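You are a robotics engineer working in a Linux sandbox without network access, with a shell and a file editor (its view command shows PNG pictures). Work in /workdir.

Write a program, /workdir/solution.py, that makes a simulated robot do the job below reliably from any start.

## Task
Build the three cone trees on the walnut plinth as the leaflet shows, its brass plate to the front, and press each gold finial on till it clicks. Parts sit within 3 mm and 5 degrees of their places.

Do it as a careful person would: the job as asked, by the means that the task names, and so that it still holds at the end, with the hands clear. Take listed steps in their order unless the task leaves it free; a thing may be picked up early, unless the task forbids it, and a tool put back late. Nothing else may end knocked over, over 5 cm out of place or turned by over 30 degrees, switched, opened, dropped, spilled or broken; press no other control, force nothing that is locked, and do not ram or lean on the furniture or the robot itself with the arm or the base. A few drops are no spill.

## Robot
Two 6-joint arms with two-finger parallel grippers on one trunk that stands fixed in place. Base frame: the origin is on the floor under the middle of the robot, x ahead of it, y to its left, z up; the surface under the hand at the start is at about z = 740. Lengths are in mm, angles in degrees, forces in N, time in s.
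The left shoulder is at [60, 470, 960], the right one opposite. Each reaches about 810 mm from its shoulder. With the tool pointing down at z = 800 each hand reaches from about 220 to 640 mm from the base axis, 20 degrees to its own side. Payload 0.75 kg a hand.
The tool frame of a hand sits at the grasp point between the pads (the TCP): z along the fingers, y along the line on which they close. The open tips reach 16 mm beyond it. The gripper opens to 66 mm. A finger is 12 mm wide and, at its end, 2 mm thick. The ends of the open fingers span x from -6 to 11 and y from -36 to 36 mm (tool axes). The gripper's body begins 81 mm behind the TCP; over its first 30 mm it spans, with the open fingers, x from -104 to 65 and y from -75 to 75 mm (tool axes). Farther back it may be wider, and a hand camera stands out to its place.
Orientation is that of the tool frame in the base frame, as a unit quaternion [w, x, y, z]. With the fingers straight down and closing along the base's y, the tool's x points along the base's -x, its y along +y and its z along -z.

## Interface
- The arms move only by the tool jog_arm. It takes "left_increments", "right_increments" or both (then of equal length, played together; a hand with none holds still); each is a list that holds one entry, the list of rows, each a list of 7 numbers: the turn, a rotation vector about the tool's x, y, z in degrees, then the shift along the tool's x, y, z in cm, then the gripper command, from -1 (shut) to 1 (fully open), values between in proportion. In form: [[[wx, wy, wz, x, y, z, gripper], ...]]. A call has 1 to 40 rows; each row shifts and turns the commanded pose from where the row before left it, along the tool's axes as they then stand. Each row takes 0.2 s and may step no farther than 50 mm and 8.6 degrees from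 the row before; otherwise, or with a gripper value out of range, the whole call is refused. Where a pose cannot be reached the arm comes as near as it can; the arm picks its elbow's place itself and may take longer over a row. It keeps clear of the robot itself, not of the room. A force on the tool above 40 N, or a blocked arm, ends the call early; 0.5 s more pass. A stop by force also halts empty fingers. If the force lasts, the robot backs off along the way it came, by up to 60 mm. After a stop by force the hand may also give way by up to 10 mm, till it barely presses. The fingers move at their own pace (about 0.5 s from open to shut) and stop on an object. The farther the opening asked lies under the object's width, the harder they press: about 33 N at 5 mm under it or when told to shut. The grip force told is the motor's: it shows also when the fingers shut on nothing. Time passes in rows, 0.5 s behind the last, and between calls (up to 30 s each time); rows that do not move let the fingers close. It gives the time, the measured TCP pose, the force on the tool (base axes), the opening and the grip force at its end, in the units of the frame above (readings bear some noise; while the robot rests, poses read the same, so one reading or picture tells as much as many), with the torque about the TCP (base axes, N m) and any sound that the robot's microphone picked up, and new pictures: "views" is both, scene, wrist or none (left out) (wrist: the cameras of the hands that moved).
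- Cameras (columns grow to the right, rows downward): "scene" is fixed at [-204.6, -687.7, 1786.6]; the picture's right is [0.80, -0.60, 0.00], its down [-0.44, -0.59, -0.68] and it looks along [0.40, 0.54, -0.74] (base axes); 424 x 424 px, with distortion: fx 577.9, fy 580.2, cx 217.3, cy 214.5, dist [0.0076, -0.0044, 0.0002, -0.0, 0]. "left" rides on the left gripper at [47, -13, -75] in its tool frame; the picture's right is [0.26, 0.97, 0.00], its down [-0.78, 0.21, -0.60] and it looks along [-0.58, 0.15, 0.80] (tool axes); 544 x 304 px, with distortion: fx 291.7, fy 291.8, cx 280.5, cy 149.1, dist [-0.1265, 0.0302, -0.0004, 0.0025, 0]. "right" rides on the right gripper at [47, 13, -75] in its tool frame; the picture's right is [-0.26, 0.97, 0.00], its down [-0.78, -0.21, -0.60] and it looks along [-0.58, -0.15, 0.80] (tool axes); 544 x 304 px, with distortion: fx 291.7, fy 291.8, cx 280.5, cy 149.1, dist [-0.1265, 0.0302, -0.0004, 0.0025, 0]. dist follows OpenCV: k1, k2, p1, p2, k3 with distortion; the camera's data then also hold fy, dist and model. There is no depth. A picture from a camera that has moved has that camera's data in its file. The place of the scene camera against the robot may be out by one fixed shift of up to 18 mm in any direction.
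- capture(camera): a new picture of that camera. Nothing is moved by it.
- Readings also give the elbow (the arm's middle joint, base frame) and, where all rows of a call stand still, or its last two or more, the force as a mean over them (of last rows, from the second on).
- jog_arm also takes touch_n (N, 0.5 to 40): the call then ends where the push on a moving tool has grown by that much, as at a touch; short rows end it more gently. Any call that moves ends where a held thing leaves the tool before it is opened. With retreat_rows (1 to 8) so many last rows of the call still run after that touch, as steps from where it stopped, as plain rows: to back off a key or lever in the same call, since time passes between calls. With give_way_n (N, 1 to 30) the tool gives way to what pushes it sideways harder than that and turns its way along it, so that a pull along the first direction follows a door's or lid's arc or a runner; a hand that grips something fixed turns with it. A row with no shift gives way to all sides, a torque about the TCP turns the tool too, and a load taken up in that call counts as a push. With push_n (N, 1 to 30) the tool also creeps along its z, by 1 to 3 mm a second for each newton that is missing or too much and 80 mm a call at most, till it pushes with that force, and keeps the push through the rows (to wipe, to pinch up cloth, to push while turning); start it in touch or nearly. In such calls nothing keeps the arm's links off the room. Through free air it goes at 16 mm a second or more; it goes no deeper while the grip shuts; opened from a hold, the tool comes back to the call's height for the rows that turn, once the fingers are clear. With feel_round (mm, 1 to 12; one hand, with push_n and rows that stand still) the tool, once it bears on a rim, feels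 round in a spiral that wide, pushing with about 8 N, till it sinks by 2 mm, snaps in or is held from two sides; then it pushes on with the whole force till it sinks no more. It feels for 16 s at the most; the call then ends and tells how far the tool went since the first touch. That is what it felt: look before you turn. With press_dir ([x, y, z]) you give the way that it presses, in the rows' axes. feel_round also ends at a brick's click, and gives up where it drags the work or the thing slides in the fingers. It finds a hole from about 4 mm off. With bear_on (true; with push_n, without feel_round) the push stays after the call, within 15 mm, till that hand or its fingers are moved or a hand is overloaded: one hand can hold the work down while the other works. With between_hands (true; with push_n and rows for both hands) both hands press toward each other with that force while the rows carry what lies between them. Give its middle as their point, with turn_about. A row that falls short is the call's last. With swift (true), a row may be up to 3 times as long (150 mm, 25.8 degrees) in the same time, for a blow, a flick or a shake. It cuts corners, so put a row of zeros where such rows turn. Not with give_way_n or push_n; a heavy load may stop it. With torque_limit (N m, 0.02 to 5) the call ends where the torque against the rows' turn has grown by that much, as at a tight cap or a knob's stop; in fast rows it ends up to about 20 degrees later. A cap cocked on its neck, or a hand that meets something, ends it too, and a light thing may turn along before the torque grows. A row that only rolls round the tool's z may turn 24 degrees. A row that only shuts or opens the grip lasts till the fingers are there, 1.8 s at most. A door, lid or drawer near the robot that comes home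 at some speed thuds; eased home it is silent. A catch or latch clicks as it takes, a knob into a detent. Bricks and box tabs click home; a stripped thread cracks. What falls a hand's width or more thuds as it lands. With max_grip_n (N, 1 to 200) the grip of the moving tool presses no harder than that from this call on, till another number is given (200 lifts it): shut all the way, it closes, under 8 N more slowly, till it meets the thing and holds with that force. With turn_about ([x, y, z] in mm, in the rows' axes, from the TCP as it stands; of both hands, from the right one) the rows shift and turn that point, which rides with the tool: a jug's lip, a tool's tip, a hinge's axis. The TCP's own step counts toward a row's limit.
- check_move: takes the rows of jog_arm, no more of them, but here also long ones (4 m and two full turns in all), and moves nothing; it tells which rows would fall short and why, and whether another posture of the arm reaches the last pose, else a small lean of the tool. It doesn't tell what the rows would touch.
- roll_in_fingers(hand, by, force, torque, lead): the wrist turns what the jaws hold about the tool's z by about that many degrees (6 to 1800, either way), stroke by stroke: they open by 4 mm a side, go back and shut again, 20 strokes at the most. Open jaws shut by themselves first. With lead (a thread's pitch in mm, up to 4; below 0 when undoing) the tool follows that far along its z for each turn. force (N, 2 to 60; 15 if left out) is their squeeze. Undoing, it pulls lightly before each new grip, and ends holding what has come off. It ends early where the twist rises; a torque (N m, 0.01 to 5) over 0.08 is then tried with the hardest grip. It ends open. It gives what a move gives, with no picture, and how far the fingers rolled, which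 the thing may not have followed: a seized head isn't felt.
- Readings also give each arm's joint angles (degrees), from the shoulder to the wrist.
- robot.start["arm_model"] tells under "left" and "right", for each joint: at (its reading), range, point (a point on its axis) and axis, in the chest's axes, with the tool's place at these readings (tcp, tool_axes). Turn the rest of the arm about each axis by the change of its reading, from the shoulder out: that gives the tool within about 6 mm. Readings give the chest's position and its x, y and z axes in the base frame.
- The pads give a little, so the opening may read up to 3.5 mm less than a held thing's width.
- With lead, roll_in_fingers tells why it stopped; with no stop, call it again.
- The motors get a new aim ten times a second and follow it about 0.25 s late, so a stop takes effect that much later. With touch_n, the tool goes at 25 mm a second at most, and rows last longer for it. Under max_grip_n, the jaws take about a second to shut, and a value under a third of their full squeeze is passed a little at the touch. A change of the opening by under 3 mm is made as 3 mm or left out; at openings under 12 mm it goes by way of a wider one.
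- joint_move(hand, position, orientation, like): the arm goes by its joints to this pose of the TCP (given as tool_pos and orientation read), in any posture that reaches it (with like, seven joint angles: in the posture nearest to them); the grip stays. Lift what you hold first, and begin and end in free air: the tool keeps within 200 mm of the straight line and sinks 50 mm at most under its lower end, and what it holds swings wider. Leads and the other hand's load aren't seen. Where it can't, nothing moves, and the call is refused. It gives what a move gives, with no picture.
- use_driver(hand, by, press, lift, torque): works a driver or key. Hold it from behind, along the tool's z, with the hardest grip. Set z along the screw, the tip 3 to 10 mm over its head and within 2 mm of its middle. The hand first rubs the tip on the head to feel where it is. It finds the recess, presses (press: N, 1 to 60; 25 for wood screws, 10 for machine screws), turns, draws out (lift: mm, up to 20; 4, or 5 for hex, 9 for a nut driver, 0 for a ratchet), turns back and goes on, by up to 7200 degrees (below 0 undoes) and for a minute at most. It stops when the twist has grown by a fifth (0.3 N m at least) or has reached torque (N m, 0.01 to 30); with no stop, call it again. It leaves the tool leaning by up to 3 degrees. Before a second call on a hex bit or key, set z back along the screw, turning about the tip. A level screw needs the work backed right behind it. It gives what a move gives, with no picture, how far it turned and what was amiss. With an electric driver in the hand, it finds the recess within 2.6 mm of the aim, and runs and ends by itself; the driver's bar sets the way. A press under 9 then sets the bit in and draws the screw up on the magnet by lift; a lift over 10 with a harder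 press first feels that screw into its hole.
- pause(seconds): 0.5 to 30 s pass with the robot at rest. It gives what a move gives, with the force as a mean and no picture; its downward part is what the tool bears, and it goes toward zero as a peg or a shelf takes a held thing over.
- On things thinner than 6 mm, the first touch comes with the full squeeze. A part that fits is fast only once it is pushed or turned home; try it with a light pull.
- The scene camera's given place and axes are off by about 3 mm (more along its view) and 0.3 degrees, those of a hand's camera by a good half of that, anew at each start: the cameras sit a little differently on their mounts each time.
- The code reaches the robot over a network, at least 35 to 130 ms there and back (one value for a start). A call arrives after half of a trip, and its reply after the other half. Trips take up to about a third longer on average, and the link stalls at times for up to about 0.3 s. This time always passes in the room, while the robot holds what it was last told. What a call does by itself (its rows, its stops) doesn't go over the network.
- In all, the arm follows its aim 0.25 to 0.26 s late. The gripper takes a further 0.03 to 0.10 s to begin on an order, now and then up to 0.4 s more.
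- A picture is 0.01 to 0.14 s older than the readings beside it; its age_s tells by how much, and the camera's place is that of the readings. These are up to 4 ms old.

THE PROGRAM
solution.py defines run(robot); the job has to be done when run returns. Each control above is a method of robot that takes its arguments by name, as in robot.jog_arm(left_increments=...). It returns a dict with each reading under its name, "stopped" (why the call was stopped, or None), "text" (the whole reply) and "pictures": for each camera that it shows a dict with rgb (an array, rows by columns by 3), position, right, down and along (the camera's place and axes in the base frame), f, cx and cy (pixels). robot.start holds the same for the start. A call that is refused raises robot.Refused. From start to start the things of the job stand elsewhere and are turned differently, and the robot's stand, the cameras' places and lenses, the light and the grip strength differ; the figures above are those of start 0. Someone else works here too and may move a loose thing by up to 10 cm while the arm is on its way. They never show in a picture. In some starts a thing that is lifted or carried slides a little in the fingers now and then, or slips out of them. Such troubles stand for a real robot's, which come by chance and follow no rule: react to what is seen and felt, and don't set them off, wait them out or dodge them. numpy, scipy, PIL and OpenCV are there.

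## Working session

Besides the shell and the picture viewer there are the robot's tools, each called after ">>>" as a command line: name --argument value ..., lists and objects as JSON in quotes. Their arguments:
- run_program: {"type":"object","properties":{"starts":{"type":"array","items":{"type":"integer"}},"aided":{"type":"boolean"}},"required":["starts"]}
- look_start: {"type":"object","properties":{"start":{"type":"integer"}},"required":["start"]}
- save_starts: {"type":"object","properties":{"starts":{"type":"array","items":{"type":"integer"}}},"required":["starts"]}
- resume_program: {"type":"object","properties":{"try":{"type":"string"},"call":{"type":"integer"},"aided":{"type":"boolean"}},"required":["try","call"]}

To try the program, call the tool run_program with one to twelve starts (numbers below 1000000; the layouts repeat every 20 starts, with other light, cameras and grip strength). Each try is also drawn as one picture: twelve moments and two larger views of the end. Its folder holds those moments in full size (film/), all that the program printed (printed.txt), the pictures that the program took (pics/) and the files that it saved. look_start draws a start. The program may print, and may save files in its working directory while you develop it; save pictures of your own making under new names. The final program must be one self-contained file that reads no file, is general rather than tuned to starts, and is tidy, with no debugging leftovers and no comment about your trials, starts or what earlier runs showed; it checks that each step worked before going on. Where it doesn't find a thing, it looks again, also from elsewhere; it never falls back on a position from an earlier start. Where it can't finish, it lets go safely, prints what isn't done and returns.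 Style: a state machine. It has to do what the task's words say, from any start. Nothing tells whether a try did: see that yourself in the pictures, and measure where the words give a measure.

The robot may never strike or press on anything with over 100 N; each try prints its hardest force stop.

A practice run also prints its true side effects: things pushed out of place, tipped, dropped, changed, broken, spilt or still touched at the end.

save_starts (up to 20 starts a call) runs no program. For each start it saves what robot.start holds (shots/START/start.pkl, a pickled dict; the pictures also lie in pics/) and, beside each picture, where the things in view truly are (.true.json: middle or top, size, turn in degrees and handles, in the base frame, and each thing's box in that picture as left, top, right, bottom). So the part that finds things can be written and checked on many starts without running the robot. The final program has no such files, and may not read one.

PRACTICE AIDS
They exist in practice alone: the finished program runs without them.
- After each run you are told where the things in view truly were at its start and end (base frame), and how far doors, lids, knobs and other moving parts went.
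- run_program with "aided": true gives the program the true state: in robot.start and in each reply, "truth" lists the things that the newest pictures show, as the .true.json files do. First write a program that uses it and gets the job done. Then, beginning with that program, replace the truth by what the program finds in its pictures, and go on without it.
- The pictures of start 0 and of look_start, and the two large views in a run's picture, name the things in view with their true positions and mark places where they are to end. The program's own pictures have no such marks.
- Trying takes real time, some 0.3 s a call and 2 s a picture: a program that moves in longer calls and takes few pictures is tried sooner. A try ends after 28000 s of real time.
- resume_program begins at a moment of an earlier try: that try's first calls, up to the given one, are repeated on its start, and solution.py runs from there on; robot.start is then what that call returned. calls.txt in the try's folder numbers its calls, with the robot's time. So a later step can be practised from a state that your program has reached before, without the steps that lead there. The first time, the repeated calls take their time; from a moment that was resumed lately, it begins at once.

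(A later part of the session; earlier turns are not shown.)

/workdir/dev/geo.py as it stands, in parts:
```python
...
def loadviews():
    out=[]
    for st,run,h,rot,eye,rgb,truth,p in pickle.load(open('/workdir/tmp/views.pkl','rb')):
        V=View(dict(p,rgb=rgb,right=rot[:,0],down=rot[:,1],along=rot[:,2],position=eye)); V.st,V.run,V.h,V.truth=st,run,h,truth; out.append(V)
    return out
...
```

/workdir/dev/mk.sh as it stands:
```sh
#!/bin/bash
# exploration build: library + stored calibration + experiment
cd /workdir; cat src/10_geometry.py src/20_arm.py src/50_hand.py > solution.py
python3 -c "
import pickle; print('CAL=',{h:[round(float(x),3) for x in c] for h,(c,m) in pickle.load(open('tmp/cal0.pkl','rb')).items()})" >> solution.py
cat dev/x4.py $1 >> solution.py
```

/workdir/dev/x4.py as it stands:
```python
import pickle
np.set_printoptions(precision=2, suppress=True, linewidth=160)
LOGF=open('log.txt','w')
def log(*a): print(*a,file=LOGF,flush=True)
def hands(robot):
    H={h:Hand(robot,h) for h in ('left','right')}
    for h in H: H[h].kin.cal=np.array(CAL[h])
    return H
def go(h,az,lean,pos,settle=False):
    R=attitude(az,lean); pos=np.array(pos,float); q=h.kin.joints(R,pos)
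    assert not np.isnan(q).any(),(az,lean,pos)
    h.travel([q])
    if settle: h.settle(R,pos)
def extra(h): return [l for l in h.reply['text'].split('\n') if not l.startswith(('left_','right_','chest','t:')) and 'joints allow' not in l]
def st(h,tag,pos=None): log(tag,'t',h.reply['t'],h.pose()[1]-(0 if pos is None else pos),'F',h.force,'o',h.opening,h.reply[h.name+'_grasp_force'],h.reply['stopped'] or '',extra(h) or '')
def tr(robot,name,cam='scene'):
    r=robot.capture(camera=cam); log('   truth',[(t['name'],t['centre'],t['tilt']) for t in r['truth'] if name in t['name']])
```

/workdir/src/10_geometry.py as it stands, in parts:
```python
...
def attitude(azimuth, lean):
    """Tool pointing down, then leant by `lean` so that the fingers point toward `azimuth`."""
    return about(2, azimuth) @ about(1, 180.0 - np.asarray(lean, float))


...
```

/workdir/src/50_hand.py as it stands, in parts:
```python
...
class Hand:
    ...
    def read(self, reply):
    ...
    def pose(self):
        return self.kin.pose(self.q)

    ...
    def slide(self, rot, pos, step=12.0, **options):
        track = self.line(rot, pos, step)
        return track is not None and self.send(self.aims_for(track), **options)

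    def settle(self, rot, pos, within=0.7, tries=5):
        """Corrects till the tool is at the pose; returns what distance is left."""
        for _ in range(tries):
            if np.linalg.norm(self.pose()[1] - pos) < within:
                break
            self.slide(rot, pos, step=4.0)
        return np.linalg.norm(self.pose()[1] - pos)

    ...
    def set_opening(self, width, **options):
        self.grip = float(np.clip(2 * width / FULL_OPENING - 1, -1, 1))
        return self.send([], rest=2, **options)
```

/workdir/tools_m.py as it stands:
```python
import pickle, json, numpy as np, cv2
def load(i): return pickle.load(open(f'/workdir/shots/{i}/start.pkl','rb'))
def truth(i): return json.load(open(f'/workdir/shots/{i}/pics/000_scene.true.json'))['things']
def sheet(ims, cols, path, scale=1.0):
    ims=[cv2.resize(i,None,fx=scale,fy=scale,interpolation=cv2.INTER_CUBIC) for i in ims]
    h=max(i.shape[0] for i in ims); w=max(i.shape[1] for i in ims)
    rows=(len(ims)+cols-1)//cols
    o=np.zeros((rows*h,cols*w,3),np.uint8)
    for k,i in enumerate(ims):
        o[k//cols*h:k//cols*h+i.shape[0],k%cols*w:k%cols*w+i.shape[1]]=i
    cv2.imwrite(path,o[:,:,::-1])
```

```bash
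cd /workdir && ls tmp | head -100; ls runs/004_start0/pics | head -100 | tr '\n' ' '; cat runs/006_start0/log.txt | tail -50
```

```text
a.png
b.png
cal0.pkl
obs0.pkl
obs13.pkl
obs6.pkl
t.py
t2.py
views.pkl
000_left.json 000_left.png 000_right.json 000_right.png 000_scene.json 000_scene.png 003_right.json 003_right.png 005_right.json 005_right.png 006_right.json 006_right.png 008_right.json 008_right.png 009_right.json 009_right.png 011_right.json 011_right.png 012_right.json 012_right.png 014_right.json 014_right.png 015_right.json 015_right.png 016_right.json 016_right.png 018_right.json 018_right.png 019_right.json 019_right.png 020_right.json 020_right.png 022_right.json 022_right.png 023_right.json 023_right.png 025_right.json 025_right.png 026_right.json 026_right.png 028_right.json 028_right.png 029_right.json 029_right.png 031_right.json 031_right.png 032_right.json 032_right.png 033_right.json 033_right.png 034_right.json 034_right.png 036_right.json 036_right.png 037_right.json 037_right.png 039_right.json 039_right.png 042_left.json 042_left.png 043_left.json 043_left.png 045_left.json 045_left.png 046_left.json 046_left.png 048_left.json 048_left.png 049_left.json 049_left.png 051_left.json 051_left.png 052_left.json 052_left.png 053_left.json 053_left.png 055_left.json 055_left.png 056_left.json 056_left.png 058_left.json 058_left.png 059_left.json 059_left.png 061_left.json 061_left.png 062_left.json 062_left.png 063_left.json 063_left.png 065_left.json 065_left.png 066_left.json 066_left.png 067_left.json 067_left.png 069_left.json 069_left.png 070_left.json 070_left.png settle [ 0.1  -0.04  1.54] [ 0.09 -0.34 -0.65] [-1.19 -0.16 -1.05] [ 0.51  0.04 -0.07] [ 1.21 -0.13  0.56]
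settle [ 0.46 -1.86 -2.69] [-0.37  1.65  1.05] [-0.37  0.67  0.97] [ 0.77 -1.16  0.98] [ 0.65 -0.34  1.48]
settle [-1.07 -0.96  0.65] [0.51 1.14 0.52] [2.29 1.79 1.75] [-0.9   0.12 -2.28] [-0.2  -1.16 -2.53]
settle [1.43 0.57 2.5 ] [2.99 2.01 3.4 ] [-1.11 -0.45 -0.91] [-2.37 -1.66 -1.77] [-1.1  -0.24  0.1 ]
settle [ 0.47  1.33 -0.36] [-0.41  0.42 -0.86] [-1.08 -0.71 -0.86] [0.29 0.22 1.13] [-0.53 -0.78 -0.86]
settle [ 0.46 -2.68 -2.02] [0.17 1.21 0.13] [1.57 0.24 0.56] [1.18 0.52 0.44] [-0.43  0.71 -0.47]
settle [-1.41  0.47  1.65] [-0.5  -0.95  1.15] [-0.29 -1.67 -0.35] [ 0.71 -0.26  0.35] [0.39 1.68 0.56]
settle [-1.36  0.42 -1.95] [-2.45  1.5   0.41] [ 0.04 -0.6   0.32] [0.64 0.31 0.63] [0.23 1.6  1.09]
down [0.88 0.03 2.73] [0.46 0.11 0.46] [-0.28  0.49 -0.54] [ 0.09  0.77 -0.95] [-0.04 -0.55 -1.53] [-0.47 -0.64 -1.1 ]
down [1.01 1.6  2.05] [0.1  0.36 1.26] [-0.53  0.65 -0.03] [-0.38 -0.73 -0.78] [ 0.39 -0.62 -0.96] [-0.86  1.03 -1.  ]
down [0.85 1.14 3.41] [ 0.78 -0.97  0.13] [-0.23 -0.13 -0.89] [ 0.74 -0.92 -1.15] [-1.31  0.71 -2.12] [-2.15  1.67 -2.24]
at rod t 73.5 [-0.38 -1.06 -0.15] F [10.4  9.4 -2.4] o 35.0 0.0  
shut t 74.6 [-0.38 -1.55 -0.43] F [ 8.09  7.4  -0.81] o 8.5 32.9  
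   truth [('short rod', [491.0, -11.0, 822.0], 0)]
lift t 77.3 [-0.84 -3.26 43.68] F [ 0.2  0.9 -5.9] o 8.5 33.3  
   truth [('short rod', [490.0, -12.0, 866.0], 1)]
over 0 0 t 85.2 [-0.28  2.37 16.46] F [-0.5  2.   3.3] o 8.5 32.9  
   down t 85.2 [-0.28  2.37 16.46] F [-0.5  2.   3.3] o 8.5 32.9  
over 1 0 t 87.0 [2.45 0.52 8.6 ] F [1.  0.9 3.9] o 8.5 32.9  
   down t 87.0 [2.45 0.52 8.6 ] F [1.  0.9 3.9] o 8.5 32.9  
over -1 0 t 88.5 [ 1.94  0.24 10.7 ] F [ 5.3  7.2 -2.3] o 8.5 33.5  
   down t 88.5 [ 1.94  0.24 10.7 ] F [ 5.3  7.2 -2.3] o 8.5 33.5  
over 0 1 t 90.2 [0.68 1.51 8.91] F [1.3 0.2 3.4] o 8.5 33.0  
   down t 90.2 [0.68 1.51 8.91] F [1.3 0.2 3.4] o 8.5 33.0  
over 0 -1 t 91.8 [-0.12  0.6   8.8 ] F [ 4.6  7.3 -1.6] o 8.5 32.4  
   down t 91.8 [-0.12  0.6   8.8 ] F [ 4.6  7.3 -1.6] o 8.5 32.4  
over 2 0 t 93.3 [ 1.47  0.05 10.32] F [-4.5 -6.4  1.7] o 8.5 33.6  
   down t 93.3 [ 1.47  0.05 10.32] F [-4.5 -6.4  1.7] o 8.5 33.6  
over -2 0 t 94.9 [ 1.28 -0.28  9.21] F [ 4.1  4.4 -3.6] o 8.5 33.1  
   down t 94.9 [ 1.28 -0.28  9.21] F [ 4.1  4.4 -3.6] o 8.5 33.1  
   feel t 113.7 [ 1.39  2.16 -3.39] F [0.45 1.08 9.99] o 8.5 33.1  ['the right tool went since the first touch: [-2.1, -1.7, -2.9]']
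   truth [('short rod', [358.0, -111.0, 850.0], 3)]
over 0 2 t 114.5 [-5.78 -2.47 -3.73] F [ 1.1 -1.5 -1. ] o 8.8 33.1  
   down t 114.5 [-5.78 -2.47 -3.73] F [ 1.1 -1.5 -1. ] o 8.8 33.1  
   feel t 132.5 [-7.07  0.22 -8.35] F [ 0.09 -0.07 10.58] o 8.8 33.0  ['the right tool went since the first touch: [-2.4, -1.4, -4.0]']
   truth [('short rod', [352.0, -111.0, 849.0], 13)]
over 0 -2 t 132.5 [-7.07  0.22 -8.35] F [ 0.09 -0.07 10.58] o 8.8 33.0  ['the right tool went since the first touch: [-2.4, -1.4, -4.0]']
   down t 132.5 [-7.07  0.22 -8.35] F [ 0.09 -0.07 10.58] o 8.8 33.0  ['the right tool went since the first touch: [-2.4, -1.4, -4.0]']
   feel t 149.4 [ -9.02  -1.71 -13.2 ] F [-1.04 -0.94 11.29] o 8.5 32.6  ['the right tool went since the first touch: [-2.1, -1.8, -4.9]']
   truth [('short rod', [350.0, -113.0, 847.0], 17)]
open t 150.7 [-10.31  -2.85 -18.77] F [-0.12 -1.31  4.07] o 34.5 0.1  ['heard: thud']
   truth [('short rod', [245.0, -139.0, 751.0], 90)]
```

```bash
cd /workdir && cat > tmp/t.py <<'E'
exec(open('dev/geo.py').read())
Vs=loadviews()
# find views that see leaflet best
best=[]
for k,V in enumerate(Vs):
    rod=[t for t in V.truth if 'short rod' in t['name']]
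    if not rod: continue
    c=np.array(rod[0]['centre'])+[150,0,60]
    uv=V.project(c)
    if V.inside(uv,60): best.append((np.linalg.norm(c-V.eye),k))
best.sort(); print(best[:12])
sheet([Vs[k].rgb for _,k in best[:4]],2,'tmp/a.png',1.6)
E
python3 tmp/t.py
```

```text
[(np.float64(276.54889631320856), 156), (np.float64(439.8943489827346), 5), (np.float64(465.2991360700099), 154), (np.float64(465.85625636692953), 49), (np.float64(486.57223415993246), 59), (np.float64(501.26037426018894), 30), (np.float64(503.4571024072693), 131), (np.float64(504.97959904322636), 84), (np.float64(549.1570191625406), 92), (np.float64(556.5564084951184), 56)]
```

View /workdir/tmp/a.png

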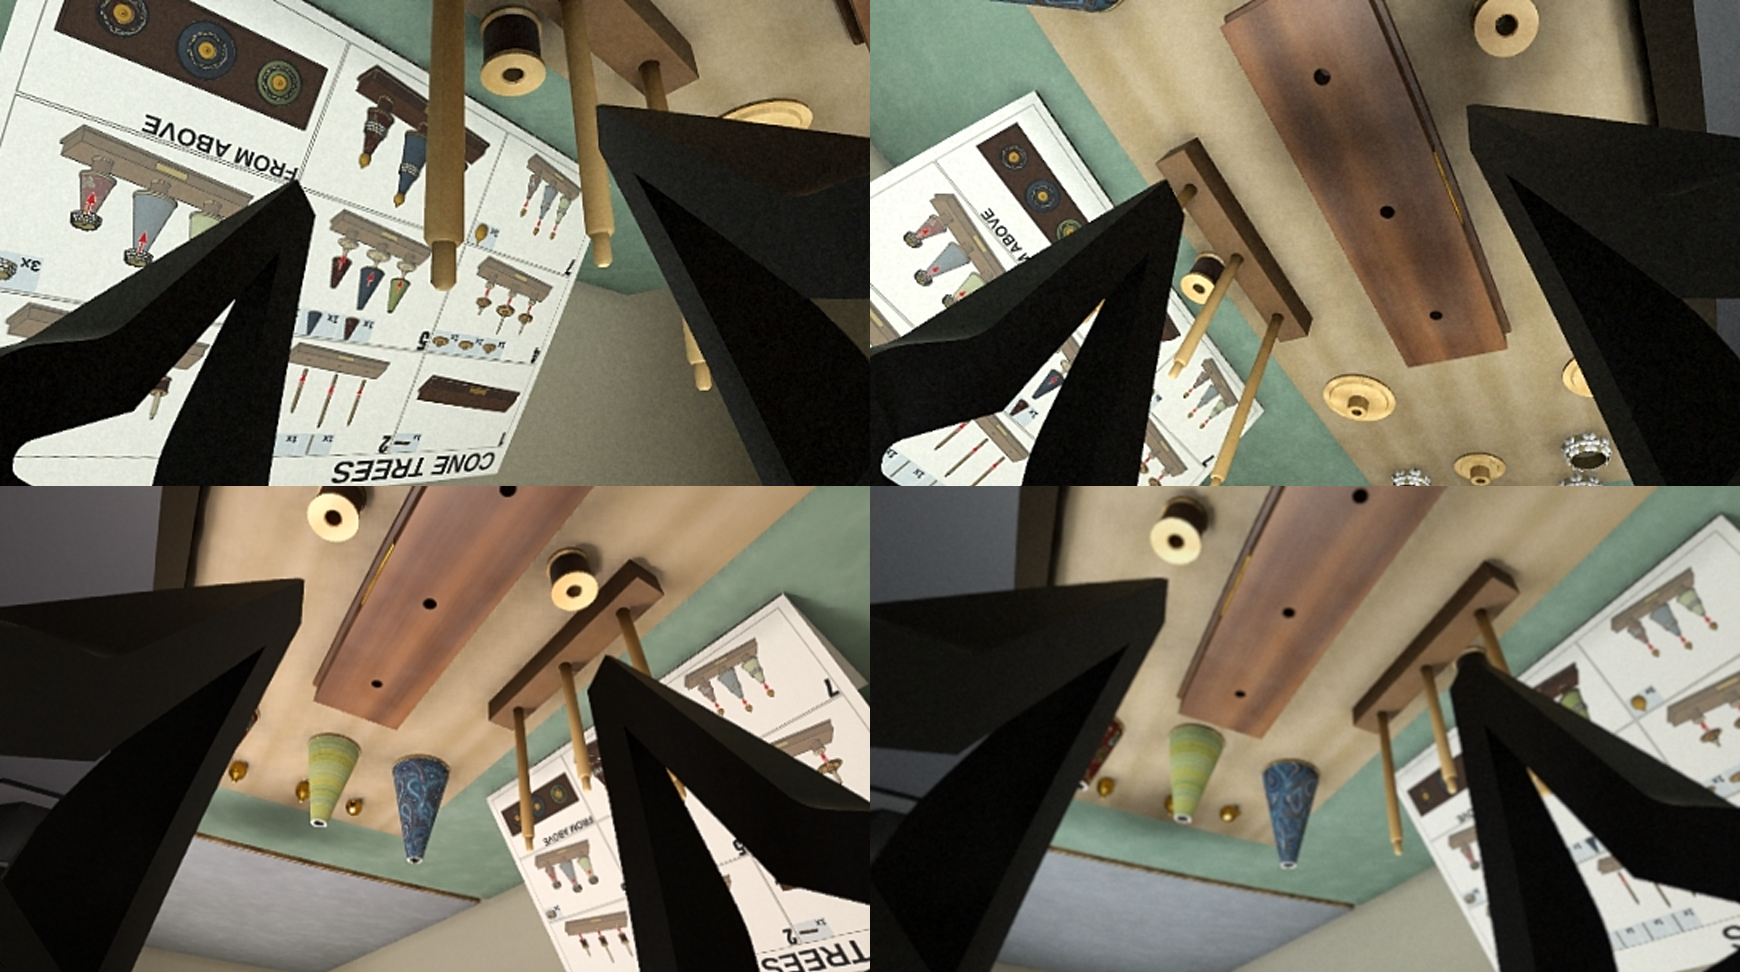

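```bash
cd /workdir && cat > dev/e6.py <<'E'
def run(robot):
    H=hands(robot); r=H['right']; l=H['left']; rng=np.random.default_rng(0)
    go(l,0,0,[300,400,1050]); go(r,5,35,[400,-100,980])
    R=attitude(5,35); G=55
    P=np.array([490,-10,746+G])-R@[3,0,8]
    r.set_opening(30); go(r,5,35,P+[-45,0,120]); r.slide(R,P+[-45,0,20]); r.slide(R,P,step=6); r.settle(R,P); st(r,'at rod',P)
    r.set_opening(0); st(r,'shut',P); tr(robot,'short rod')
    Rg,pg=r.pose(); foot=(np.array([490,-10,746.])-pg)@Rg; foot[1]=0; log('foot',foot,r.q)
    r.slide(R,pg+[0,0,60],step=5); st(r,'lift',P); tr(robot,'short rod','right')
    hole=np.array([355,-115,774.]); Q=hole-R@foot
    go(r,5,35,Q+[0,0,30]); log(r.q)
    go(l,-45,20,[330,-20,860]); robot.capture(camera='left')
    def ft():
        a,b=r.pose(); return b+a@foot-hole
    for k in range(40):
        T=Q+[*rng.uniform(-2.5,2.5,2),0]; r.slide(R,T+[0,0,5]); r.slide(R,T+[0,0,2],step=3); e=[ft()]
        for d in (0,-2,-4,-6):
            ok=r.slide(R,T+[0,0,d],step=3,pressing=True); e.append(ft())
            if e[-1][2]<-3.5: break
        log(k,(T-Q)[:2],*e,r.force,ok)
        if k%10==9: tr(robot,'short rod','left')
        deep=e[-1][2]<-3
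        if k>=30 and deep: break
        r.slide(R,r.pose()[1]*[1,1,0]+[0,0,Q[2]+7],step=4)
    for d in range(8,36,3):
        r.slide(R,r.pose()[1]*[1,1,0]+[0,0,Q[2]-d],step=3,pressing=True); log('push',d,ft(),r.force,extra(r))
    tr(robot,'short rod','left')
    r.slide(R,r.pose()[1]); r.set_opening(30); st(r,'open',Q); r.slide(R,r.pose()[1]+[-45,0,20]); tr(robot,'short rod','left')
E
dev/mk.sh dev/e6.py
```

```text
(no output)
```

>>> run_program --starts '[0]' --aided true

```text
start 0: the program ran to its end; ended at 347 s after 317 calls; force stops 1, the hardest at 40 N; side effects: none; picture: runs/008_start0/film.png
truly, at the start (base frame, mm): medium rod middle [490.0, -80.0, 832.0], turned -90.0 degrees; wooden spool middle [259.0, 13.0, 763.0], turned -100.0 degrees; medium disc middle [240.0, 235.0, 756.0], turned -90.0 degrees; striped tree cone middle [347.0, -242.0, 796.0], turned -167.0 degrees; daisy collar middle [484.0, 386.0, 756.0], turned -136.0 degrees; wooden spool middle [538.0, 3.0, 763.0], turned 129.0 degrees; large disc middle [481.0, 213.0, 756.0], turned -5.0 degrees; paisley tree cone middle [474.0, -256.0, 806.0], turned -156.0 degrees; daisy collar middle [271.0, 354.0, 756.0], turned -15.0 degrees; short rod middle [490.0, -10.0, 822.0], turned -90.0 degrees; wooden spool middle [246.0, -101.0, 763.0], turned 162.0 degrees; small disc middle [392.0, 371.0, 756.0], turned 144.0 degrees; brocade tree cone middle [240.0, -265.0, 786.0], turned 50.0 degrees; daisy collar middle [288.0, 438.0, 756.0], turned -47.0 degrees; gold finial middle [436.0, -368.0, 757.0], turned 123.0 degrees; gold finial middle [355.0, -380.0, 761.0], turned -90.0 degrees
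truly, at the end (base frame, mm): medium rod middle [489.0, -80.0, 832.0], turned -90.0 degrees; wooden spool middle [259.0, 13.0, 763.0], turned -101.0 degrees; medium disc middle [240.0, 235.0, 756.0], turned -90.0 degrees; striped tree cone middle [347.0, -242.0, 796.0], turned -167.0 degrees; long rod middle [490.0, 60.0, 842.0], turned -90.0 degrees; wooden spool middle [538.0, 3.0, 763.0], turned 129.0 degrees; large disc middle [481.0, 213.0, 756.0], turned -5.0 degrees; paisley tree cone middle [474.0, -256.0, 806.0], turned -156.0 degrees; daisy collar middle [271.0, 354.0, 756.0], turned -15.0 degrees; short rod middle [454.0, -45.0, 777.0], turned 103.0 degrees; wooden spool middle [246.0, -101.0, 763.0], turned 162.0 degrees; small disc middle [392.0, 371.0, 756.0], turned 144.0 degrees; daisy collar middle [288.0, 438.0, 756.0], turned -47.0 degrees; gold finial middle [436.0, -368.0, 757.0], turned 123.0 degrees; gold finial middle [355.0, -380.0, 761.0], turned -90.0 degrees; gold finial middle [265.0, -380.0, 761.0], turned -90.0 degrees
```

```bash
cd /workdir && cat runs/008_start0/log.txt
```

```text
at rod t 15.6 [-0.43 -1.29 -0.18] F [-5.1 -7.   1.3] o 30.0 0.0  
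shut t 16.8 [-1.04  0.02  0.01] F [-3.92 -5.25  1.23] o 8.5 32.6  
   truth [('short rod', [489.0, -10.0, 822.0], 0)]
foot [33.76  0.   53.62] [ 54.88  52.26  61.84 -35.25  47.83  70.27]
lift t 20.0 [-0.71 -0.16 57.34] F [ 1.1  1.4 -5. ] o 8.5 32.6  
   truth [('short rod', [489.0, -10.0, 879.0], 2)]
[ 62.21  18.84 109.62 -47.46  40.55  92.45]
0 [ 0.68 -1.15] [ 2.01 -6.05  2.8 ] [ 3.7  -3.01 -0.01] [ 4.34 -2.09  0.19] [ 4.98 -1.67  0.11] [ 5.57 -1.13 -0.29] [ -4.6 -25.3  21.1] True
1 [-2.3  -2.42] [-0.75 -7.03  0.9 ] [-0.23 -4.66  0.69] [ 0.24 -3.6   0.08] [ 0.53 -3.06 -0.11] [ 0.53 -3.06 -0.11] [ -2.  -30.9  12.5] True
2 [1.57 2.06] [ 0.95 -3.64  0.28] [ 3.92 -1.45 -0.1 ] [ 4.31 -1.03 -0.11] [ 6.18  0.02 -0.19] [ 6.68  0.59 -0.28] [ -1.8 -13.2  12.7] True
3 [0.53 1.15] [3.14 2.91 5.6 ] [1.95 4.1  4.88] [2.13 4.37 4.88] [2.68 3.58 3.19] [2.42 4.51 1.57] [ 1.3 -7.9 10.3] True
4 [0.22 2.18] [0.53 2.45 2.25] [0.53 2.48 2.16] [0.32 2.47 2.15] [2.05 4.16 1.87] [2.02 4.7  1.56] [ -1.  -19.4   6. ] True
5 [ 1.58 -2.49] [0.02 3.2  3.44] [-0.04  2.26  3.45] [1.01 2.66 3.05] [2.06 3.05 3.38] [1.96 2.66 2.87] [ 0.5 -1.1  1.7] True
6 [ 1.79 -2.33] [2.87 1.47 7.97] [2.87 1.46 3.67] [ 2.84 -0.84 -0.22] [ 3.    0.1  -0.23] [ 4.14  2.52 -0.33] [-1.  -3.6  5.3] True
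7 [ 1.15 -1.62] [2.67 2.95 6.07] [0.91 1.28 3.57] [1.02 1.41 1.84] [ 1.54 -0.04 -0.85] [ 2.    0.03 -0.83] [ -5.1 -10.9   8. ] True
8 [1.82 0.21] [2.72 3.   4.19] [2.19 0.9  0.36] [ 2.12  0.06 -0.54] [ 3.88  1.15 -0.21] [ 4.86  1.62 -0.31] [ 0.5 -4.8 14.6] True
9 [-1.   -0.39] [ 0.11 -0.41  5.68] [0.27 1.03 3.78] [0.33 2.07 2.87] [ 0.27  0.76 -0.34] [-0.16  0.97 -2.06] [ -2.4 -13.8   8.5] True
   truth [('short rod', [354.0, -115.0, 848.0], 1)]
10 [-2.36 -1.88] [-1.68 -1.    5.19] [-1.57  0.05  2.67] [-2.44 -1.41 -0.25] [-0.85 -1.08  0.27] [-1.33 -0.27 -1.24] [-1.4 -9.8  6.7] True
11 [0.85 0.74] [2.06 0.9  3.87] [4.07 3.02 3.48] [4.55 4.46 2.89] [3.85 5.08 1.17] [ 5.12  3.84 -0.21] [ 1.3 -3.1  9.4] True
12 [ 0.58 -0.58] [-0.22 -0.99  2.69] [-2.03 -2.    0.05] [-1.93 -2.   -0.05] [-1.73 -1.7  -0.05] [-0.99 -0.24 -2.16] [-3.4 -9.4  7.9] True
13 [2.49 2.4 ] [4.76 1.93 4.89] [4.56 4.32 3.57] [5.83 6.47 2.99] [4.63 6.17 1.77] [5.26 6.6  1.48] [  0.2 -10.8   9.4] True
14 [0.93 0.75] [2.19 1.85 4.69] [2.5  2.1  4.79] [2.83 3.98 4.17] [3.12 4.47 3.87] [3.56 6.33 2.87] [  0.1 -10.6   8.4] True
15 [ 0.94 -0.56] [0.64 2.88 3.74] [0.31 2.14 2.65] [1.89 2.43 3.06] [2.72 3.3  2.99] [1.31 3.18 2.36] [ -3.9 -12.    4.2] True
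16 [-1.82  1.11] [0.94 0.26 5.42] [-1.23  3.56  3.35] [-1.48  4.65  2.54] [0.6  5.22 3.17] [-1.39  5.49  1.57] [ 1.8 -9.1  7.4] True
17 [ 0.13 -0.95] [-0.06  1.95  4.64] [0.5  2.47 4.26] [0.85 4.08 3.17] [0.56 4.57 2.86] [2.89 4.89 2.7 ] [-2.  -8.7  6.4] True
18 [-0.07  1.95] [3.55 2.62 5.69] [1.71 3.55 3.76] [2.43 4.8  3.88] [2.29 5.49 3.47] [3.52 6.79 2.89] [  2.8 -11.    8.9] True
19 [ 2.17 -0.71] [2.5  3.49 4.26] [2.25 3.8  3.16] [0.65 1.77 1.07] [0.43 1.86 0.76] [2.35 3.39 1.38] [-3.2 -9.7  6.8] True
   truth [('short rod', [356.0, -114.0, 851.0], 2)]
20 [ 0.36 -0.89] [1.26 0.9  6.78] [0.38 2.31 4.36] [1.75 2.49 3.99] [1.26 3.76 2.87] [ 1.94  1.71 -0.21] [-1.1 -7.1  7.6] True
21 [ 0.47 -0.81] [0.88 2.34 3.97] [0.68 1.65 3.85] [1.1  1.65 3.76] [1.47 2.29 1.85] [1.69 1.95 0.05] [ -1.3 -10.5   6.4] True
22 [-0.54  1.95] [1.68 0.27 5.8 ] [1.73 4.25 3.07] [2.13 5.68 2.79] [0.39 5.75 1.76] [1.57 5.65 1.49] [  0.6 -11.9  10.3] True
23 [-1.36  0.62] [-0.99  0.56  4.28] [-0.44  1.67  4.27] [1.76 3.06 4.58] [0.2  2.93 3.56] [1.18 4.53 3.39] [ 1.8 -5.3  7.1] True
24 [-2.08  1.66] [-0.31  1.71  3.98] [-2.03  3.22  2.94] [-0.44  3.52  3.76] [-1.59  3.61  3.06] [0.33 5.21 3.09] [  0.2 -15.8   5.1] True
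25 [ 1.44 -1.3 ] [1.77 1.95 5.26] [1.05 2.76 4.24] [1.72 3.63 3.15] [3.22 4.77 3.37] [2.25 4.83 0.76] [-0.7 -9.8  4.7] True
26 [ 1.88 -2.21] [3.93 2.15 8.3 ] [1.97 1.78 7.78] [3.17 3.21 7.69] [3.21 2.95 6.99] [3.03 3.14 3.79] [-3.1 -7.5  1.1] True
27 [-0.82 -1.75] [-1.07 -0.55  2.86] [-1.4  -1.02  1.56] [-1.69 -1.32  1.06] [ 0.88 -0.67 -0.  ] [ 0.75 -0.57 -0.42] [-3.  -6.4  6.5] True
28 [-0.25  1.48] [2.25 1.42 4.4 ] [2.12 3.79 2.95] [2.57 5.72 2.45] [3.23 5.79 2.57] [3.79 7.3  1.47] [ 1.9 -9.2 11.2] True
29 [-1.35 -2.24] [-1.59  0.83  3.76] [-1.82  1.05  3.65] [-1.33  1.29  3.66] [-1.74 -0.41  1.18] [-1.37  0.73  1.16] [ 1.5 -3.9  4.2] True
   truth [('short rod', [352.0, -115.0, 851.0], 1)]
30 [-0.48 -1.51] [0.19 0.85 5.95] [-0.31  1.78  3.06] [1.04 3.04 2.06] [0.73 2.86 0.46] [ 1.89  2.77 -0.42] [-2.2 -6.6  8.5] True
31 [-2.05  0.4 ] [-1.62  1.74  2.86] [-0.76  2.02  3.48] [0.27 3.15 3.78] [0.48 3.61 3.39] [-0.61  3.41  2.26] [ 0.8 -5.5  6.5] True
32 [-1.01  0.86] [0.1  0.61 4.78] [0.25 2.6  3.27] [0.64 3.17 2.77] [1.85 4.57 2.39] [1.59 6.09 1.47] [  0.2 -11.3   7.6] True
33 [-1.5   2.21] [-1.11  2.24  3.04] [0.51 2.89 3.67] [-0.02  2.91  3.27] [1.01 4.49 2.98] [-0.38  5.85  1.36] [  0.3 -17.    5.5] True
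34 [-0.67 -1.97] [-1.9   1.89  3.54] [-1.05  2.41  3.25] [-2.15  2.93  2.43] [-0.85  3.84  2.83] [-0.59  3.86  2.85] [-0.7 -6.   0.4] True
35 [0.65 2.14] [3.41 2.25 7.41] [5.3  7.11 5.8 ] [5.1  8.23 4.87] [7.04 9.16 4.8 ] [5.89 9.15 3.99] [ -0.8 -18.5   4.8] True
36 [-0.3   2.27] [0.68 5.15 4.66] [1.59 5.47 5.18] [1.99 5.86 5.49] [1.13 7.68 4.17] [2.15 7.47 4.8 ] [  1.4 -21.2   3.7] True
37 [-0.   -0.37] [-0.5   3.03  5.67] [-0.59  5.4   4.52] [-0.22  5.47  3.86] [0.21 5.13 4.15] [0.47 5.9  3.75] [ 1.5 -6.7  6.6] True
38 [0.6  2.48] [2.08 4.62 5.48] [2.56 5.78 4.78] [3.68 6.96 4.09] [1.65 7.95 2.36] [3.41 8.48 1.78] [  2.7 -12.2  10.9] True
39 [ 2.24 -0.2 ] [1.72 2.87 4.06] [0.43 3.9  2.85] [0.86 3.69 3.16] [1.73 4.58 3.05] [3.4  5.37 3.49] [-1.3 -7.9  4.2] True
   truth [('short rod', [357.0, -112.0, 853.0], 2)]
push 8 [4.36 7.02 2.97] [ 2.3 -6.   4.8] ['stops so far: 1, the hardest at 40 N']
push 11 [7.25 9.7  2.11] [ -4.3 -20.    8. ] ['stops so far: 1, the hardest at 40 N']
push 14 [10.45 12.26 -0.09] [ -3.9 -16.8   8.9] ['stops so far: 1, the hardest at 40 N']
push 17 [14.37 16.09 -0.07] [ -4.4 -19.3  10.7] ['stops so far: 1, the hardest at 40 N']
push 20 [18.43 20.21 -0.24] [ -3.5 -19.5  13.8] ['stops so far: 1, the hardest at 40 N']
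push 23 [24.96 25.08 -0.32] [ -4.5 -20.5  16.8] ['stops so far: 1, the hardest at 40 N']
push 26 [33.68 31.16 -0.8 ] [ -3.5 -18.8  17.8] ['stops so far: 1, the hardest at 40 N']
push 29 [41.57 35.56 -1.87] [ -4.6 -18.   17.3] ['stops so far: 1, the hardest at 40 N']
push 32 [50.55 40.23 -4.67] [ -4.7 -19.9  15.3] ['stops so far: 1, the hardest at 40 N']
push 35 [57.1  44.96 -7.06] [ -3.1 -13.6  10.8] ['stops so far: 1, the hardest at 40 N']
   truth [('short rod', [423.0, -75.0, 841.0], 30)]
open t 345.4 [54.09 38.84 -5.28] F [ -2.46 -10.99  -4.61] o 29.5 0.0  ['heard: thud', 'stops so far: 1, the hardest at 40 N']
   truth [('short rod', [454.0, -45.0, 777.0], 92)]
```

```bash
cd /workdir && ls runs/008_start0/pics/*.png runs/008_start0/film; python3 -c "
import cv2,glob
from tools_m import sheet
f=sorted(glob.glob('runs/008_start0/pics/*left.png'))[1:3]+sorted(glob.glob('runs/008_start0/film/*.png'))[3:5]
sheet([cv2.imread(x)[:,:,::-1] for x in f],2,'tmp/a.png')"
```

```text
runs/008_start0/pics/000_left.png
runs/008_start0/pics/000_right.png
runs/008_start0/pics/000_scene.png
runs/008_start0/pics/016_scene.png
runs/008_start0/pics/018_right.png
runs/008_start0/pics/022_left.png
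runs/008_start0/pics/105_left.png
runs/008_start0/pics/186_left.png
runs/008_start0/pics/264_left.png
runs/008_start0/pics/340_left.png
runs/008_start0/pics/353_left.png
runs/008_start0/pics/357_left.png

runs/008_start0/film:
00_0s.png
01_17s.png
02_39s.png
03_57s.png
04_79s.png
05_101s.png
06_127s.png
07_158s.png
08_196s.png
09_231s.png
10_287s.png
11_347s.png
```

View /workdir/tmp/a.png

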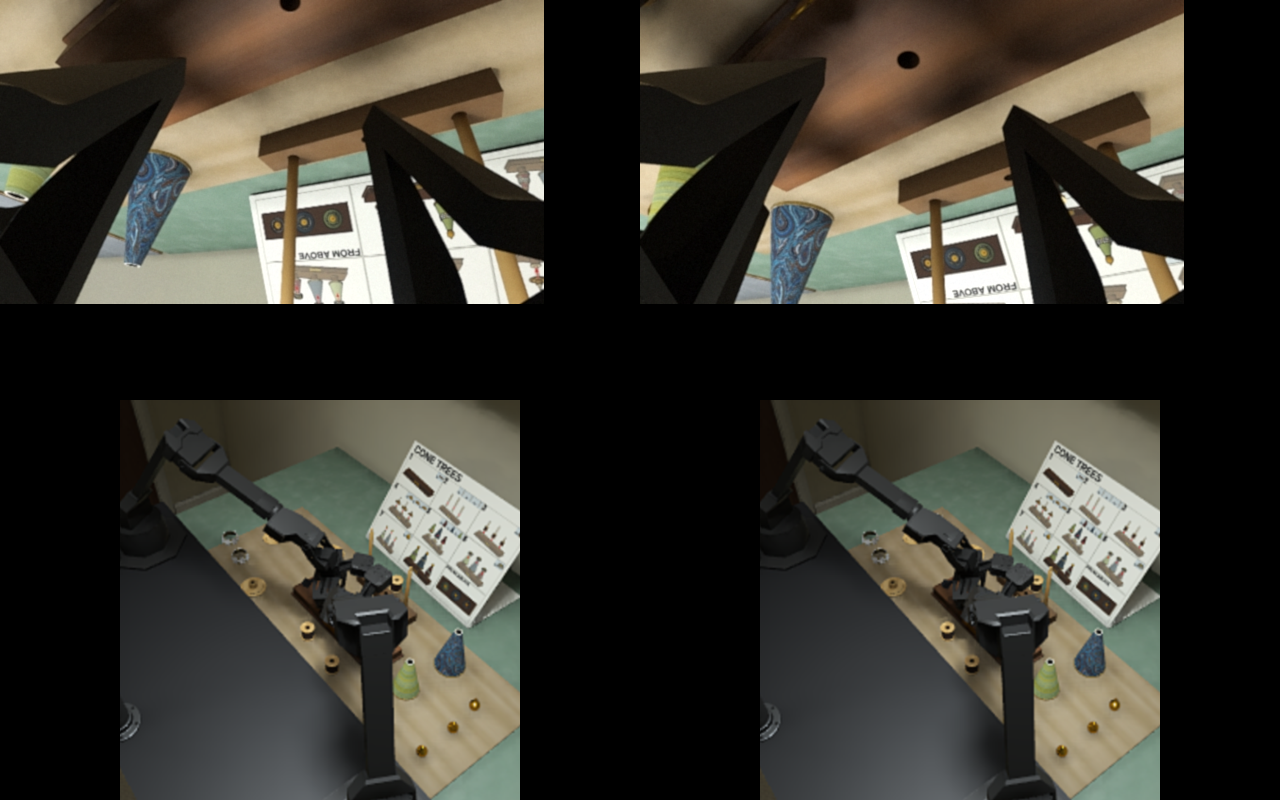

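```bash
cd /workdir && sed -i "s/go(l,-45,20,\[330,-20,860\]); robot.capture(camera='left')/go(l,-80,20,[350,110,880]); robot.capture(camera='left')/" dev/e6.py && sed -i "s/r.force,ok)/r.force)/" dev/e6.py && sed -i "s/for d in range(8,36,3):/for d in range(8,36,3) if deep else ():/" dev/e6.py && sed -i 's/precision=2/precision=1/' dev/x4.py && dev/mk.sh dev/e6.py
```

```text
(no output)
```

>>> run_program --starts '[0]' --aided true

```text
start 0: the program ran to its end; ended at 296 s after 306 calls; force stops 0; side effects: none; picture: runs/009_start0/film.png
truly, at the start (base frame, mm): medium rod middle [490.0, -80.0, 832.0], turned -90.0 degrees; wooden spool middle [259.0, 13.0, 763.0], turned -100.0 degrees; medium disc middle [240.0, 235.0, 756.0], turned -90.0 degrees; striped tree cone middle [347.0, -242.0, 796.0], turned -167.0 degrees; daisy collar middle [484.0, 386.0, 756.0], turned -136.0 degrees; wooden spool middle [538.0, 3.0, 763.0], turned 129.0 degrees; large disc middle [481.0, 213.0, 756.0], turned -5.0 degrees; paisley tree cone middle [474.0, -256.0, 806.0], turned -156.0 degrees; daisy collar middle [271.0, 354.0, 756.0], turned -15.0 degrees; short rod middle [490.0, -10.0, 822.0], turned -90.0 degrees; wooden spool middle [246.0, -101.0, 763.0], turned 162.0 degrees; small disc middle [392.0, 371.0, 756.0], turned 144.0 degrees; brocade tree cone middle [240.0, -265.0, 786.0], turned 50.0 degrees; daisy collar middle [288.0, 438.0, 756.0], turned -47.0 degrees; gold finial middle [436.0, -368.0, 757.0], turned 123.0 degrees; gold finial middle [355.0, -380.0, 761.0], turned -90.0 degrees
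truly, at the end (base frame, mm): medium rod middle [490.0, -80.0, 832.0], turned -90.0 degrees; wooden spool middle [259.0, 13.0, 763.0], turned -100.0 degrees; medium disc middle [240.0, 235.0, 756.0], turned -90.0 degrees; striped tree cone middle [347.0, -242.0, 796.0], turned -167.0 degrees; daisy collar middle [484.0, 386.0, 756.0], turned -136.0 degrees; long rod middle [490.0, 60.0, 842.0], turned -90.0 degrees; wooden spool middle [538.0, 3.0, 763.0], turned 129.0 degrees; large disc middle [481.0, 213.0, 756.0], turned -5.0 degrees; paisley tree cone middle [474.0, -256.0, 806.0], turned -156.0 degrees; daisy collar middle [271.0, 354.0, 756.0], turned -15.0 degrees; short rod middle [425.0, -110.0, 778.0], turned -84.0 degrees; wooden spool middle [246.0, -101.0, 763.0], turned 162.0 degrees; small disc middle [392.0, 371.0, 756.0], turned 144.0 degrees; brocade tree cone middle [240.0, -265.0, 786.0], turned 50.0 degrees; daisy collar middle [288.0, 438.0, 756.0], turned -47.0 degrees; gold finial middle [436.0, -368.0, 757.0], turned 123.0 degrees
```

```bash
cd /workdir && cat runs/009_start0/log.txt
```

```text
at rod t 15.6 [-1.2 -1.1 -1.3] F [-0.8 -0.5 -4.3] o 30.0 0.0  
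shut t 16.8 [-0.6  0.   0.2] F [ 0.2  0.5 -1.1] o 8.2 33.0  
   truth [('short rod', [490.0, -10.0, 822.0], 0)]
foot [34.1  0.  53.6] [ 54.8  52.3  61.6 -35.   48.   69.7]
lift t 20.0 [ 0.7 -0.1 58.9] F [ 0.1 -0.1 -5.3] o 8.5 32.6  
   truth [('short rod', [491.0, -10.0, 881.0], 0)]
[ 62.3  19.1 109.7 -48.1  40.7  92.9]
0 [ 0.7 -1.2] [ 0.6 -2.5  1.2] [ 0.4 -3.3 -0.4] [ 0.9 -3.  -0.4] [ 1.8 -2.1 -0.8] [ 2.6 -1.4 -0.8] [-6.6 -8.6 14.1]
1 [-2.3 -2.4] [-3.3  0.2  4.4] [-2.5 -2.3 -0.7] [-1.7 -0.8 -0.9] [-1.5 -0.6 -0.9] [-0.8 -0.2 -0.9] [-1.5  0.8 10.1]
2 [1.6 2.1] [3.  4.8 6.1] [2.9 4.3 1.8] [ 1.8  2.9 -0.7] [ 2.7  3.3 -0.6] [ 3.7  4.3 -0.9] [-0.1  2.3  9.5]
3 [0.5 1.1] [0.1 2.1 3.6] [-1.7  2.  -0.9] [ 1.   1.9 -1.2] [ 1.6  1.  -2.8] [ 1.5  0.7 -6. ] [ 1.  -0.7  2.4]
4 [0.2 2.2] [-0.2  2.   3.4] [0.5 4.7 0.5] [ 2.   3.  -0.3] [ 2.2  3.6 -0.6] [ 2.1  3.6 -0.6] [-2.5 -5.7  7.8]
5 [ 1.6 -2.5] [ 2.  -0.1  5.1] [ 1.1 -3.6 -0.8] [ 2.4 -2.7 -0.8] [ 3.8 -1.4 -0.9] [ 4.5 -1.  -1.2] [-0.8  0.6 13.3]
6 [ 1.8 -2.3] [ 1.7 -2.8  3.8] [ 0.7 -4.2 -0.9] [ 1.6 -1.7 -1.1] [ 2.   0.6 -2.7] [ 2.2  0.7 -3.2] [2.2 0.8 8.1]
7 [ 1.1 -1.6] [0.9 0.5 2.4] [ 1.1 -0.6  1.8] [ 1.3 -0.3 -0.4] [ 2.5  0.2 -1.3] [ 2.6  0.8 -2.6] [-1.3  0.1  4.6]
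8 [1.8 0.2] [1.7 0.5 1.4] [ 0.6 -1.8 -1.4] [ 2.  -0.5 -2.4] [ 2.1 -0.2 -4.3] [-1.7 -1.8  2.3]
9 [-1.  -0.4] [-2.  -0.6  3.8] [-2.9 -1.4 -1.2] [-2.3 -0.5 -1.5] [-1.7 -0.1 -1.5] [-1.   0.1 -1.5] [-4.5 -5.   9.3]
   truth [('short rod', [356.0, -115.0, 849.0], 6)]
10 [-2.4 -1.9] [-2.1 -1.   4.5] [-2.7 -2.8 -1.3] [-1.6 -1.9 -1.6] [-1.1 -1.8 -1.7] [-0.7 -1.4 -1.8] [-1.  -0.5  9.9]
11 [0.9 0.7] [1.4 0.2 2.5] [1.7 3.2 1.1] [ 2.1  3.6 -0.1] [ 2.2  3.4 -0.9] [ 3.   4.1 -1.2] [-2.5 -1.9  8.6]
12 [ 0.6 -0.6] [1.8 1.2 5.9] [ 1.   0.1 -0.7] [ 0.3 -0.6 -1.9] [ 1.9  0.2 -1.9] [ 2.   0.1 -1.9] [-5.  -8.7  8. ]
13 [2.5 2.4] [2.9 2.9 2.9] [3.5 3.9 1.4] [ 3.4  4.  -0. ] [ 3.7  5.1 -1.3] [ 4.   4.8 -1.4] [-1.1  2.   9.5]
14 [0.9 0.8] [1.2 0.1 3.6] [-0.1  1.4 -1.3] [ 0.4  2.2 -1. ] [ 0.7  1.7 -1.3] [ 0.8  1.7 -1.4] [-4.1 -5.6  8.2]
15 [ 0.9 -0.6] [ 1.1 -1.7  5.6] [ 1.6  0.1 -0.8] [ 1.3 -0.2 -1.8] [ 1.4 -0.3 -2.3] [ 2.9  0.2 -2.3] [-2.2  0.5  8.8]
16 [-1.8  1.1] [-1.1  3.7  4.1] [-2.   3.7  1.4] [-2.2  3.1 -1.5] [-1.9  3.3 -1.5] [-1.4  3.4 -1.6] [-0.2  2.1  9.2]
17 [ 0.1 -0.9] [1.2 0.7 4.1] [-0.1 -0.6  0.1] [ 0.2 -1.  -1.6] [ 1.3 -0.4 -2.2] [ 2.1  0.3 -2.1] [-0.9  0.4  8.6]
18 [-0.1  1.9] [0.5 2.7 3.7] [1.7 4.2 1.5] [ 0.8  2.5 -1.4] [ 1.1  3.5 -1.6] [ 1.8  4.1 -1.5] [0.1 0.3 6.6]
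19 [ 2.2 -0.7] [ 3.7 -0.7  4.1] [ 1.1 -2.7 -1.3] [ 1.4 -1.6 -2.3] [ 2.1 -1.2 -2.3] [ 2.6 -0.7 -2.3] [-5.3 -7.7  9.5]
   truth [('short rod', [362.0, -115.0, 848.0], 10)]
20 [ 0.4 -0.9] [-0.1 -0.2  3.7] [-1.5 -1.1 -0.9] [-0.7 -1.3 -1.5] [-0.5 -1.3 -1.6] [ 0.7 -0.7 -2.1] [-3.7 -5.3  8.3]
21 [ 0.5 -0.8] [ 1.8 -2.3  3.5] [-0.4 -0.5 -0.9] [ 0.8 -0.1 -2.1] [ 1. -0. -2.] [ 1.9  0.1 -2.4] [-2.  -2.6  9.6]
22 [-0.5  2. ] [-0.6  4.4  5.5] [-0.1  4.5  3.1] [-0.5  3.2 -0.8] [-0.6  3.2 -1.7] [ 0.5  4.  -1.7] [-2.6 -1.9  6.7]
23 [-1.4  0.6] [-0.9  1.8  3. ] [-3.3 -1.  -1.5] [-2.4 -0.5 -1.9] [-1.4  0.2 -1.7] [-0.6  0.7 -2.1] [-2.1 -2.1 11.3]
24 [-2.1  1.7] [-1.9  3.   3.4] [-2.5  3.4  0.1] [-2.2  2.  -1.8] [-1.2  2.7 -1.8] [-1.   2.9 -1.8] [-5.7 -7.7  8.1]
25 [ 1.4 -1.3] [3.3 0.8 5.3] [ 1.6 -0.2 -0.4] [ 1.9 -1.3 -2.2] [ 2.3 -1.1 -2.3] [ 2.7 -0.8 -2.5] [-1.6 -0.4  9.1]
26 [ 1.9 -2.2] [ 1.2 -0.   6.2] [ 3.5 -2.7 -1.2] [ 3.9 -2.6 -2.7] [ 3.8 -2.5 -2.7] [ 4.4 -1.5 -2.8] [-0.4 -1.4  7.6]
27 [-0.8 -1.7] [-1.5  0.5  4.7] [-2.5 -3.1 -1.8] [-2.1 -2.  -2.3] [-0.9 -1.2 -2.1] [ 0.1 -0.3 -1.9] [-0.6  0.9  7.7]
28 [-0.2  1.5] [-0.3  2.2  3.9] [1.1 5.3 1.3] [ 0.4  4.5 -0.7] [ 1.8  5.6 -1.8] [ 1.7  4.8 -1.8] [-0.2 -1.2  5.3]
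29 [-1.3 -2.2] [ 0.6 -1.7  4.2] [-0.4 -1.9 -0.2] [-1.9 -3.2 -2.1] [-1.4 -3.1 -2.2] [-0.3 -2.6 -2.5] [-3.9 -3.7  8.9]
   truth [('short rod', [360.0, -117.0, 848.0], 14)]
30 [-0.5 -1.5] [-0.2 -0.9  1.5] [-1.1 -1.8 -0.4] [-0.2 -1.5 -1.8] [-0.4 -2.  -2.3] [ 0.4 -1.3 -2.4] [-4.7 -6.9  7.2]
31 [-2.   0.4] [-2.2  1.4  1.8] [-1.8  0.7  0. ] [-2.5 -1.  -2.3] [-1.9  0.  -2.5] [-0.8  1.5 -2.5] [-0.8  1.   9.5]
32 [-1.   0.9] [0.8 3.  4.5] [-1.2  1.9 -0.8] [-1.6  0.2 -2.4] [-0.3  0.9 -2.6] [-0.1  1.  -2.6] [-2.3 -2.6  9.2]
33 [-1.5  2.2] [-1.6  5.1  2.7] [-2.4  4.   1.1] [-1.4  4.3  0.2] [-0.7  3.8 -0.8] [-0.8  4.9 -2.5] [-0.3  0.6  7. ]
34 [-0.7 -2. ] [ 0.9 -2.1  4.8] [-0.  -3.   0.4] [-0.7 -3.6 -1.8] [ 0.4 -2.3 -2.3] [ 1.  -2.1 -2.4] [-3.9 -7.6  8.2]
35 [0.6 2.1] [0.6 3.1 2.7] [1.  4.8 2.1] [1.4 5.6 0.3] [ 1.3  4.7 -2.8] [ 1.9  5.6 -2.8] [-2.  -2.3  6.8]
36 [-0.3  2.3] [-0.9  4.8  3.7] [-1.3  1.7 -0. ] [-1.4  1.3 -1.1] [-0.3  2.6 -1.1] [ 0.4  3.3 -1.2] [-1.7  0.4  9.4]
37 [-0.  -0.4] [0.2 0.4 4.7] [-0.7 -0.3 -1.1] [-0.2  0.9 -1.4] [ 0.4  1.1 -1.5] [ 1.7  1.3 -1.5] [-1.7  0.4  8.4]
38 [0.6 2.5] [0.2 3.9 3.3] [0.6 6.2 0.9] [ 1.1  5.5 -1.4] [ 2.4  6.4 -1.7] [ 2.6  6.4 -1.6] [-0.5  2.7  6.9]
39 [ 2.2 -0.2] [3.4 0.4 5.1] [ 2.1 -1.  -0.6] [ 2.1  0.  -1.7] [ 3.2  1.6 -1.6] [ 3.7  1.8 -1.8] [-3.3 -3.6  9.5]
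   truth [('short rod', [366.0, -114.0, 847.0], 19)]
   truth [('short rod', [364.0, -116.0, 851.0], 20)]
open t 294.0 [ 2.2 -1.2  3.1] F [-1.3 -2.5 -0.8] o 29.5 0.1  ['heard: thud']
   truth [('short rod', [425.0, -110.0, 778.0], 92)]
```

```bash
cd /workdir && cat dev/e5.py; head -c 5000 runs/007_start0/log.txt; tail -5 runs/007_start0/calls.txt | cut -c1-400
```

```text
def run(robot):
    H=hands(robot); r=H['right']; l=H['left']; rng=np.random.default_rng(0)
    go(l,0,0,[300,400,1050]); go(r,45,20,[420,-100,980]); out=[]
    qc=r.q.copy(); q0=qc.copy()
    def step(tag,qs,**kw):
        nonlocal qc
        r.lead=qc-r.q; r.send(qs,**kw); qc=np.array(qs[-1]) if len(qs) else qc
        out.append((tag,qc-q0,r.q-q0,r.force,dict(r.reply)))
    for j,amp in ((0,.1),(2,.15),(1,.3),(4,.15)):
        for rep in range(2):
            for d in [1]*10+[-1]*10:
                step(f'j{j}',[qc+d*amp*np.eye(6)[j]])
    for rep in range(6):
        step('cyc',[q0+np.ones(6)*k for k in (1,2,3)]); step('cyc0',[q0+np.ones(6)*k for k in (2,1,0)])
    for rep in range(4): step('rest',[],rest=3)
    pickle.dump(out,open('out.pkl','wb'))
174 144.8 s jog_arm
175 146.0 s jog_arm
176 147.2 s jog_arm
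177 148.4 s jog_arm
178 149.6 s jog_arm
```

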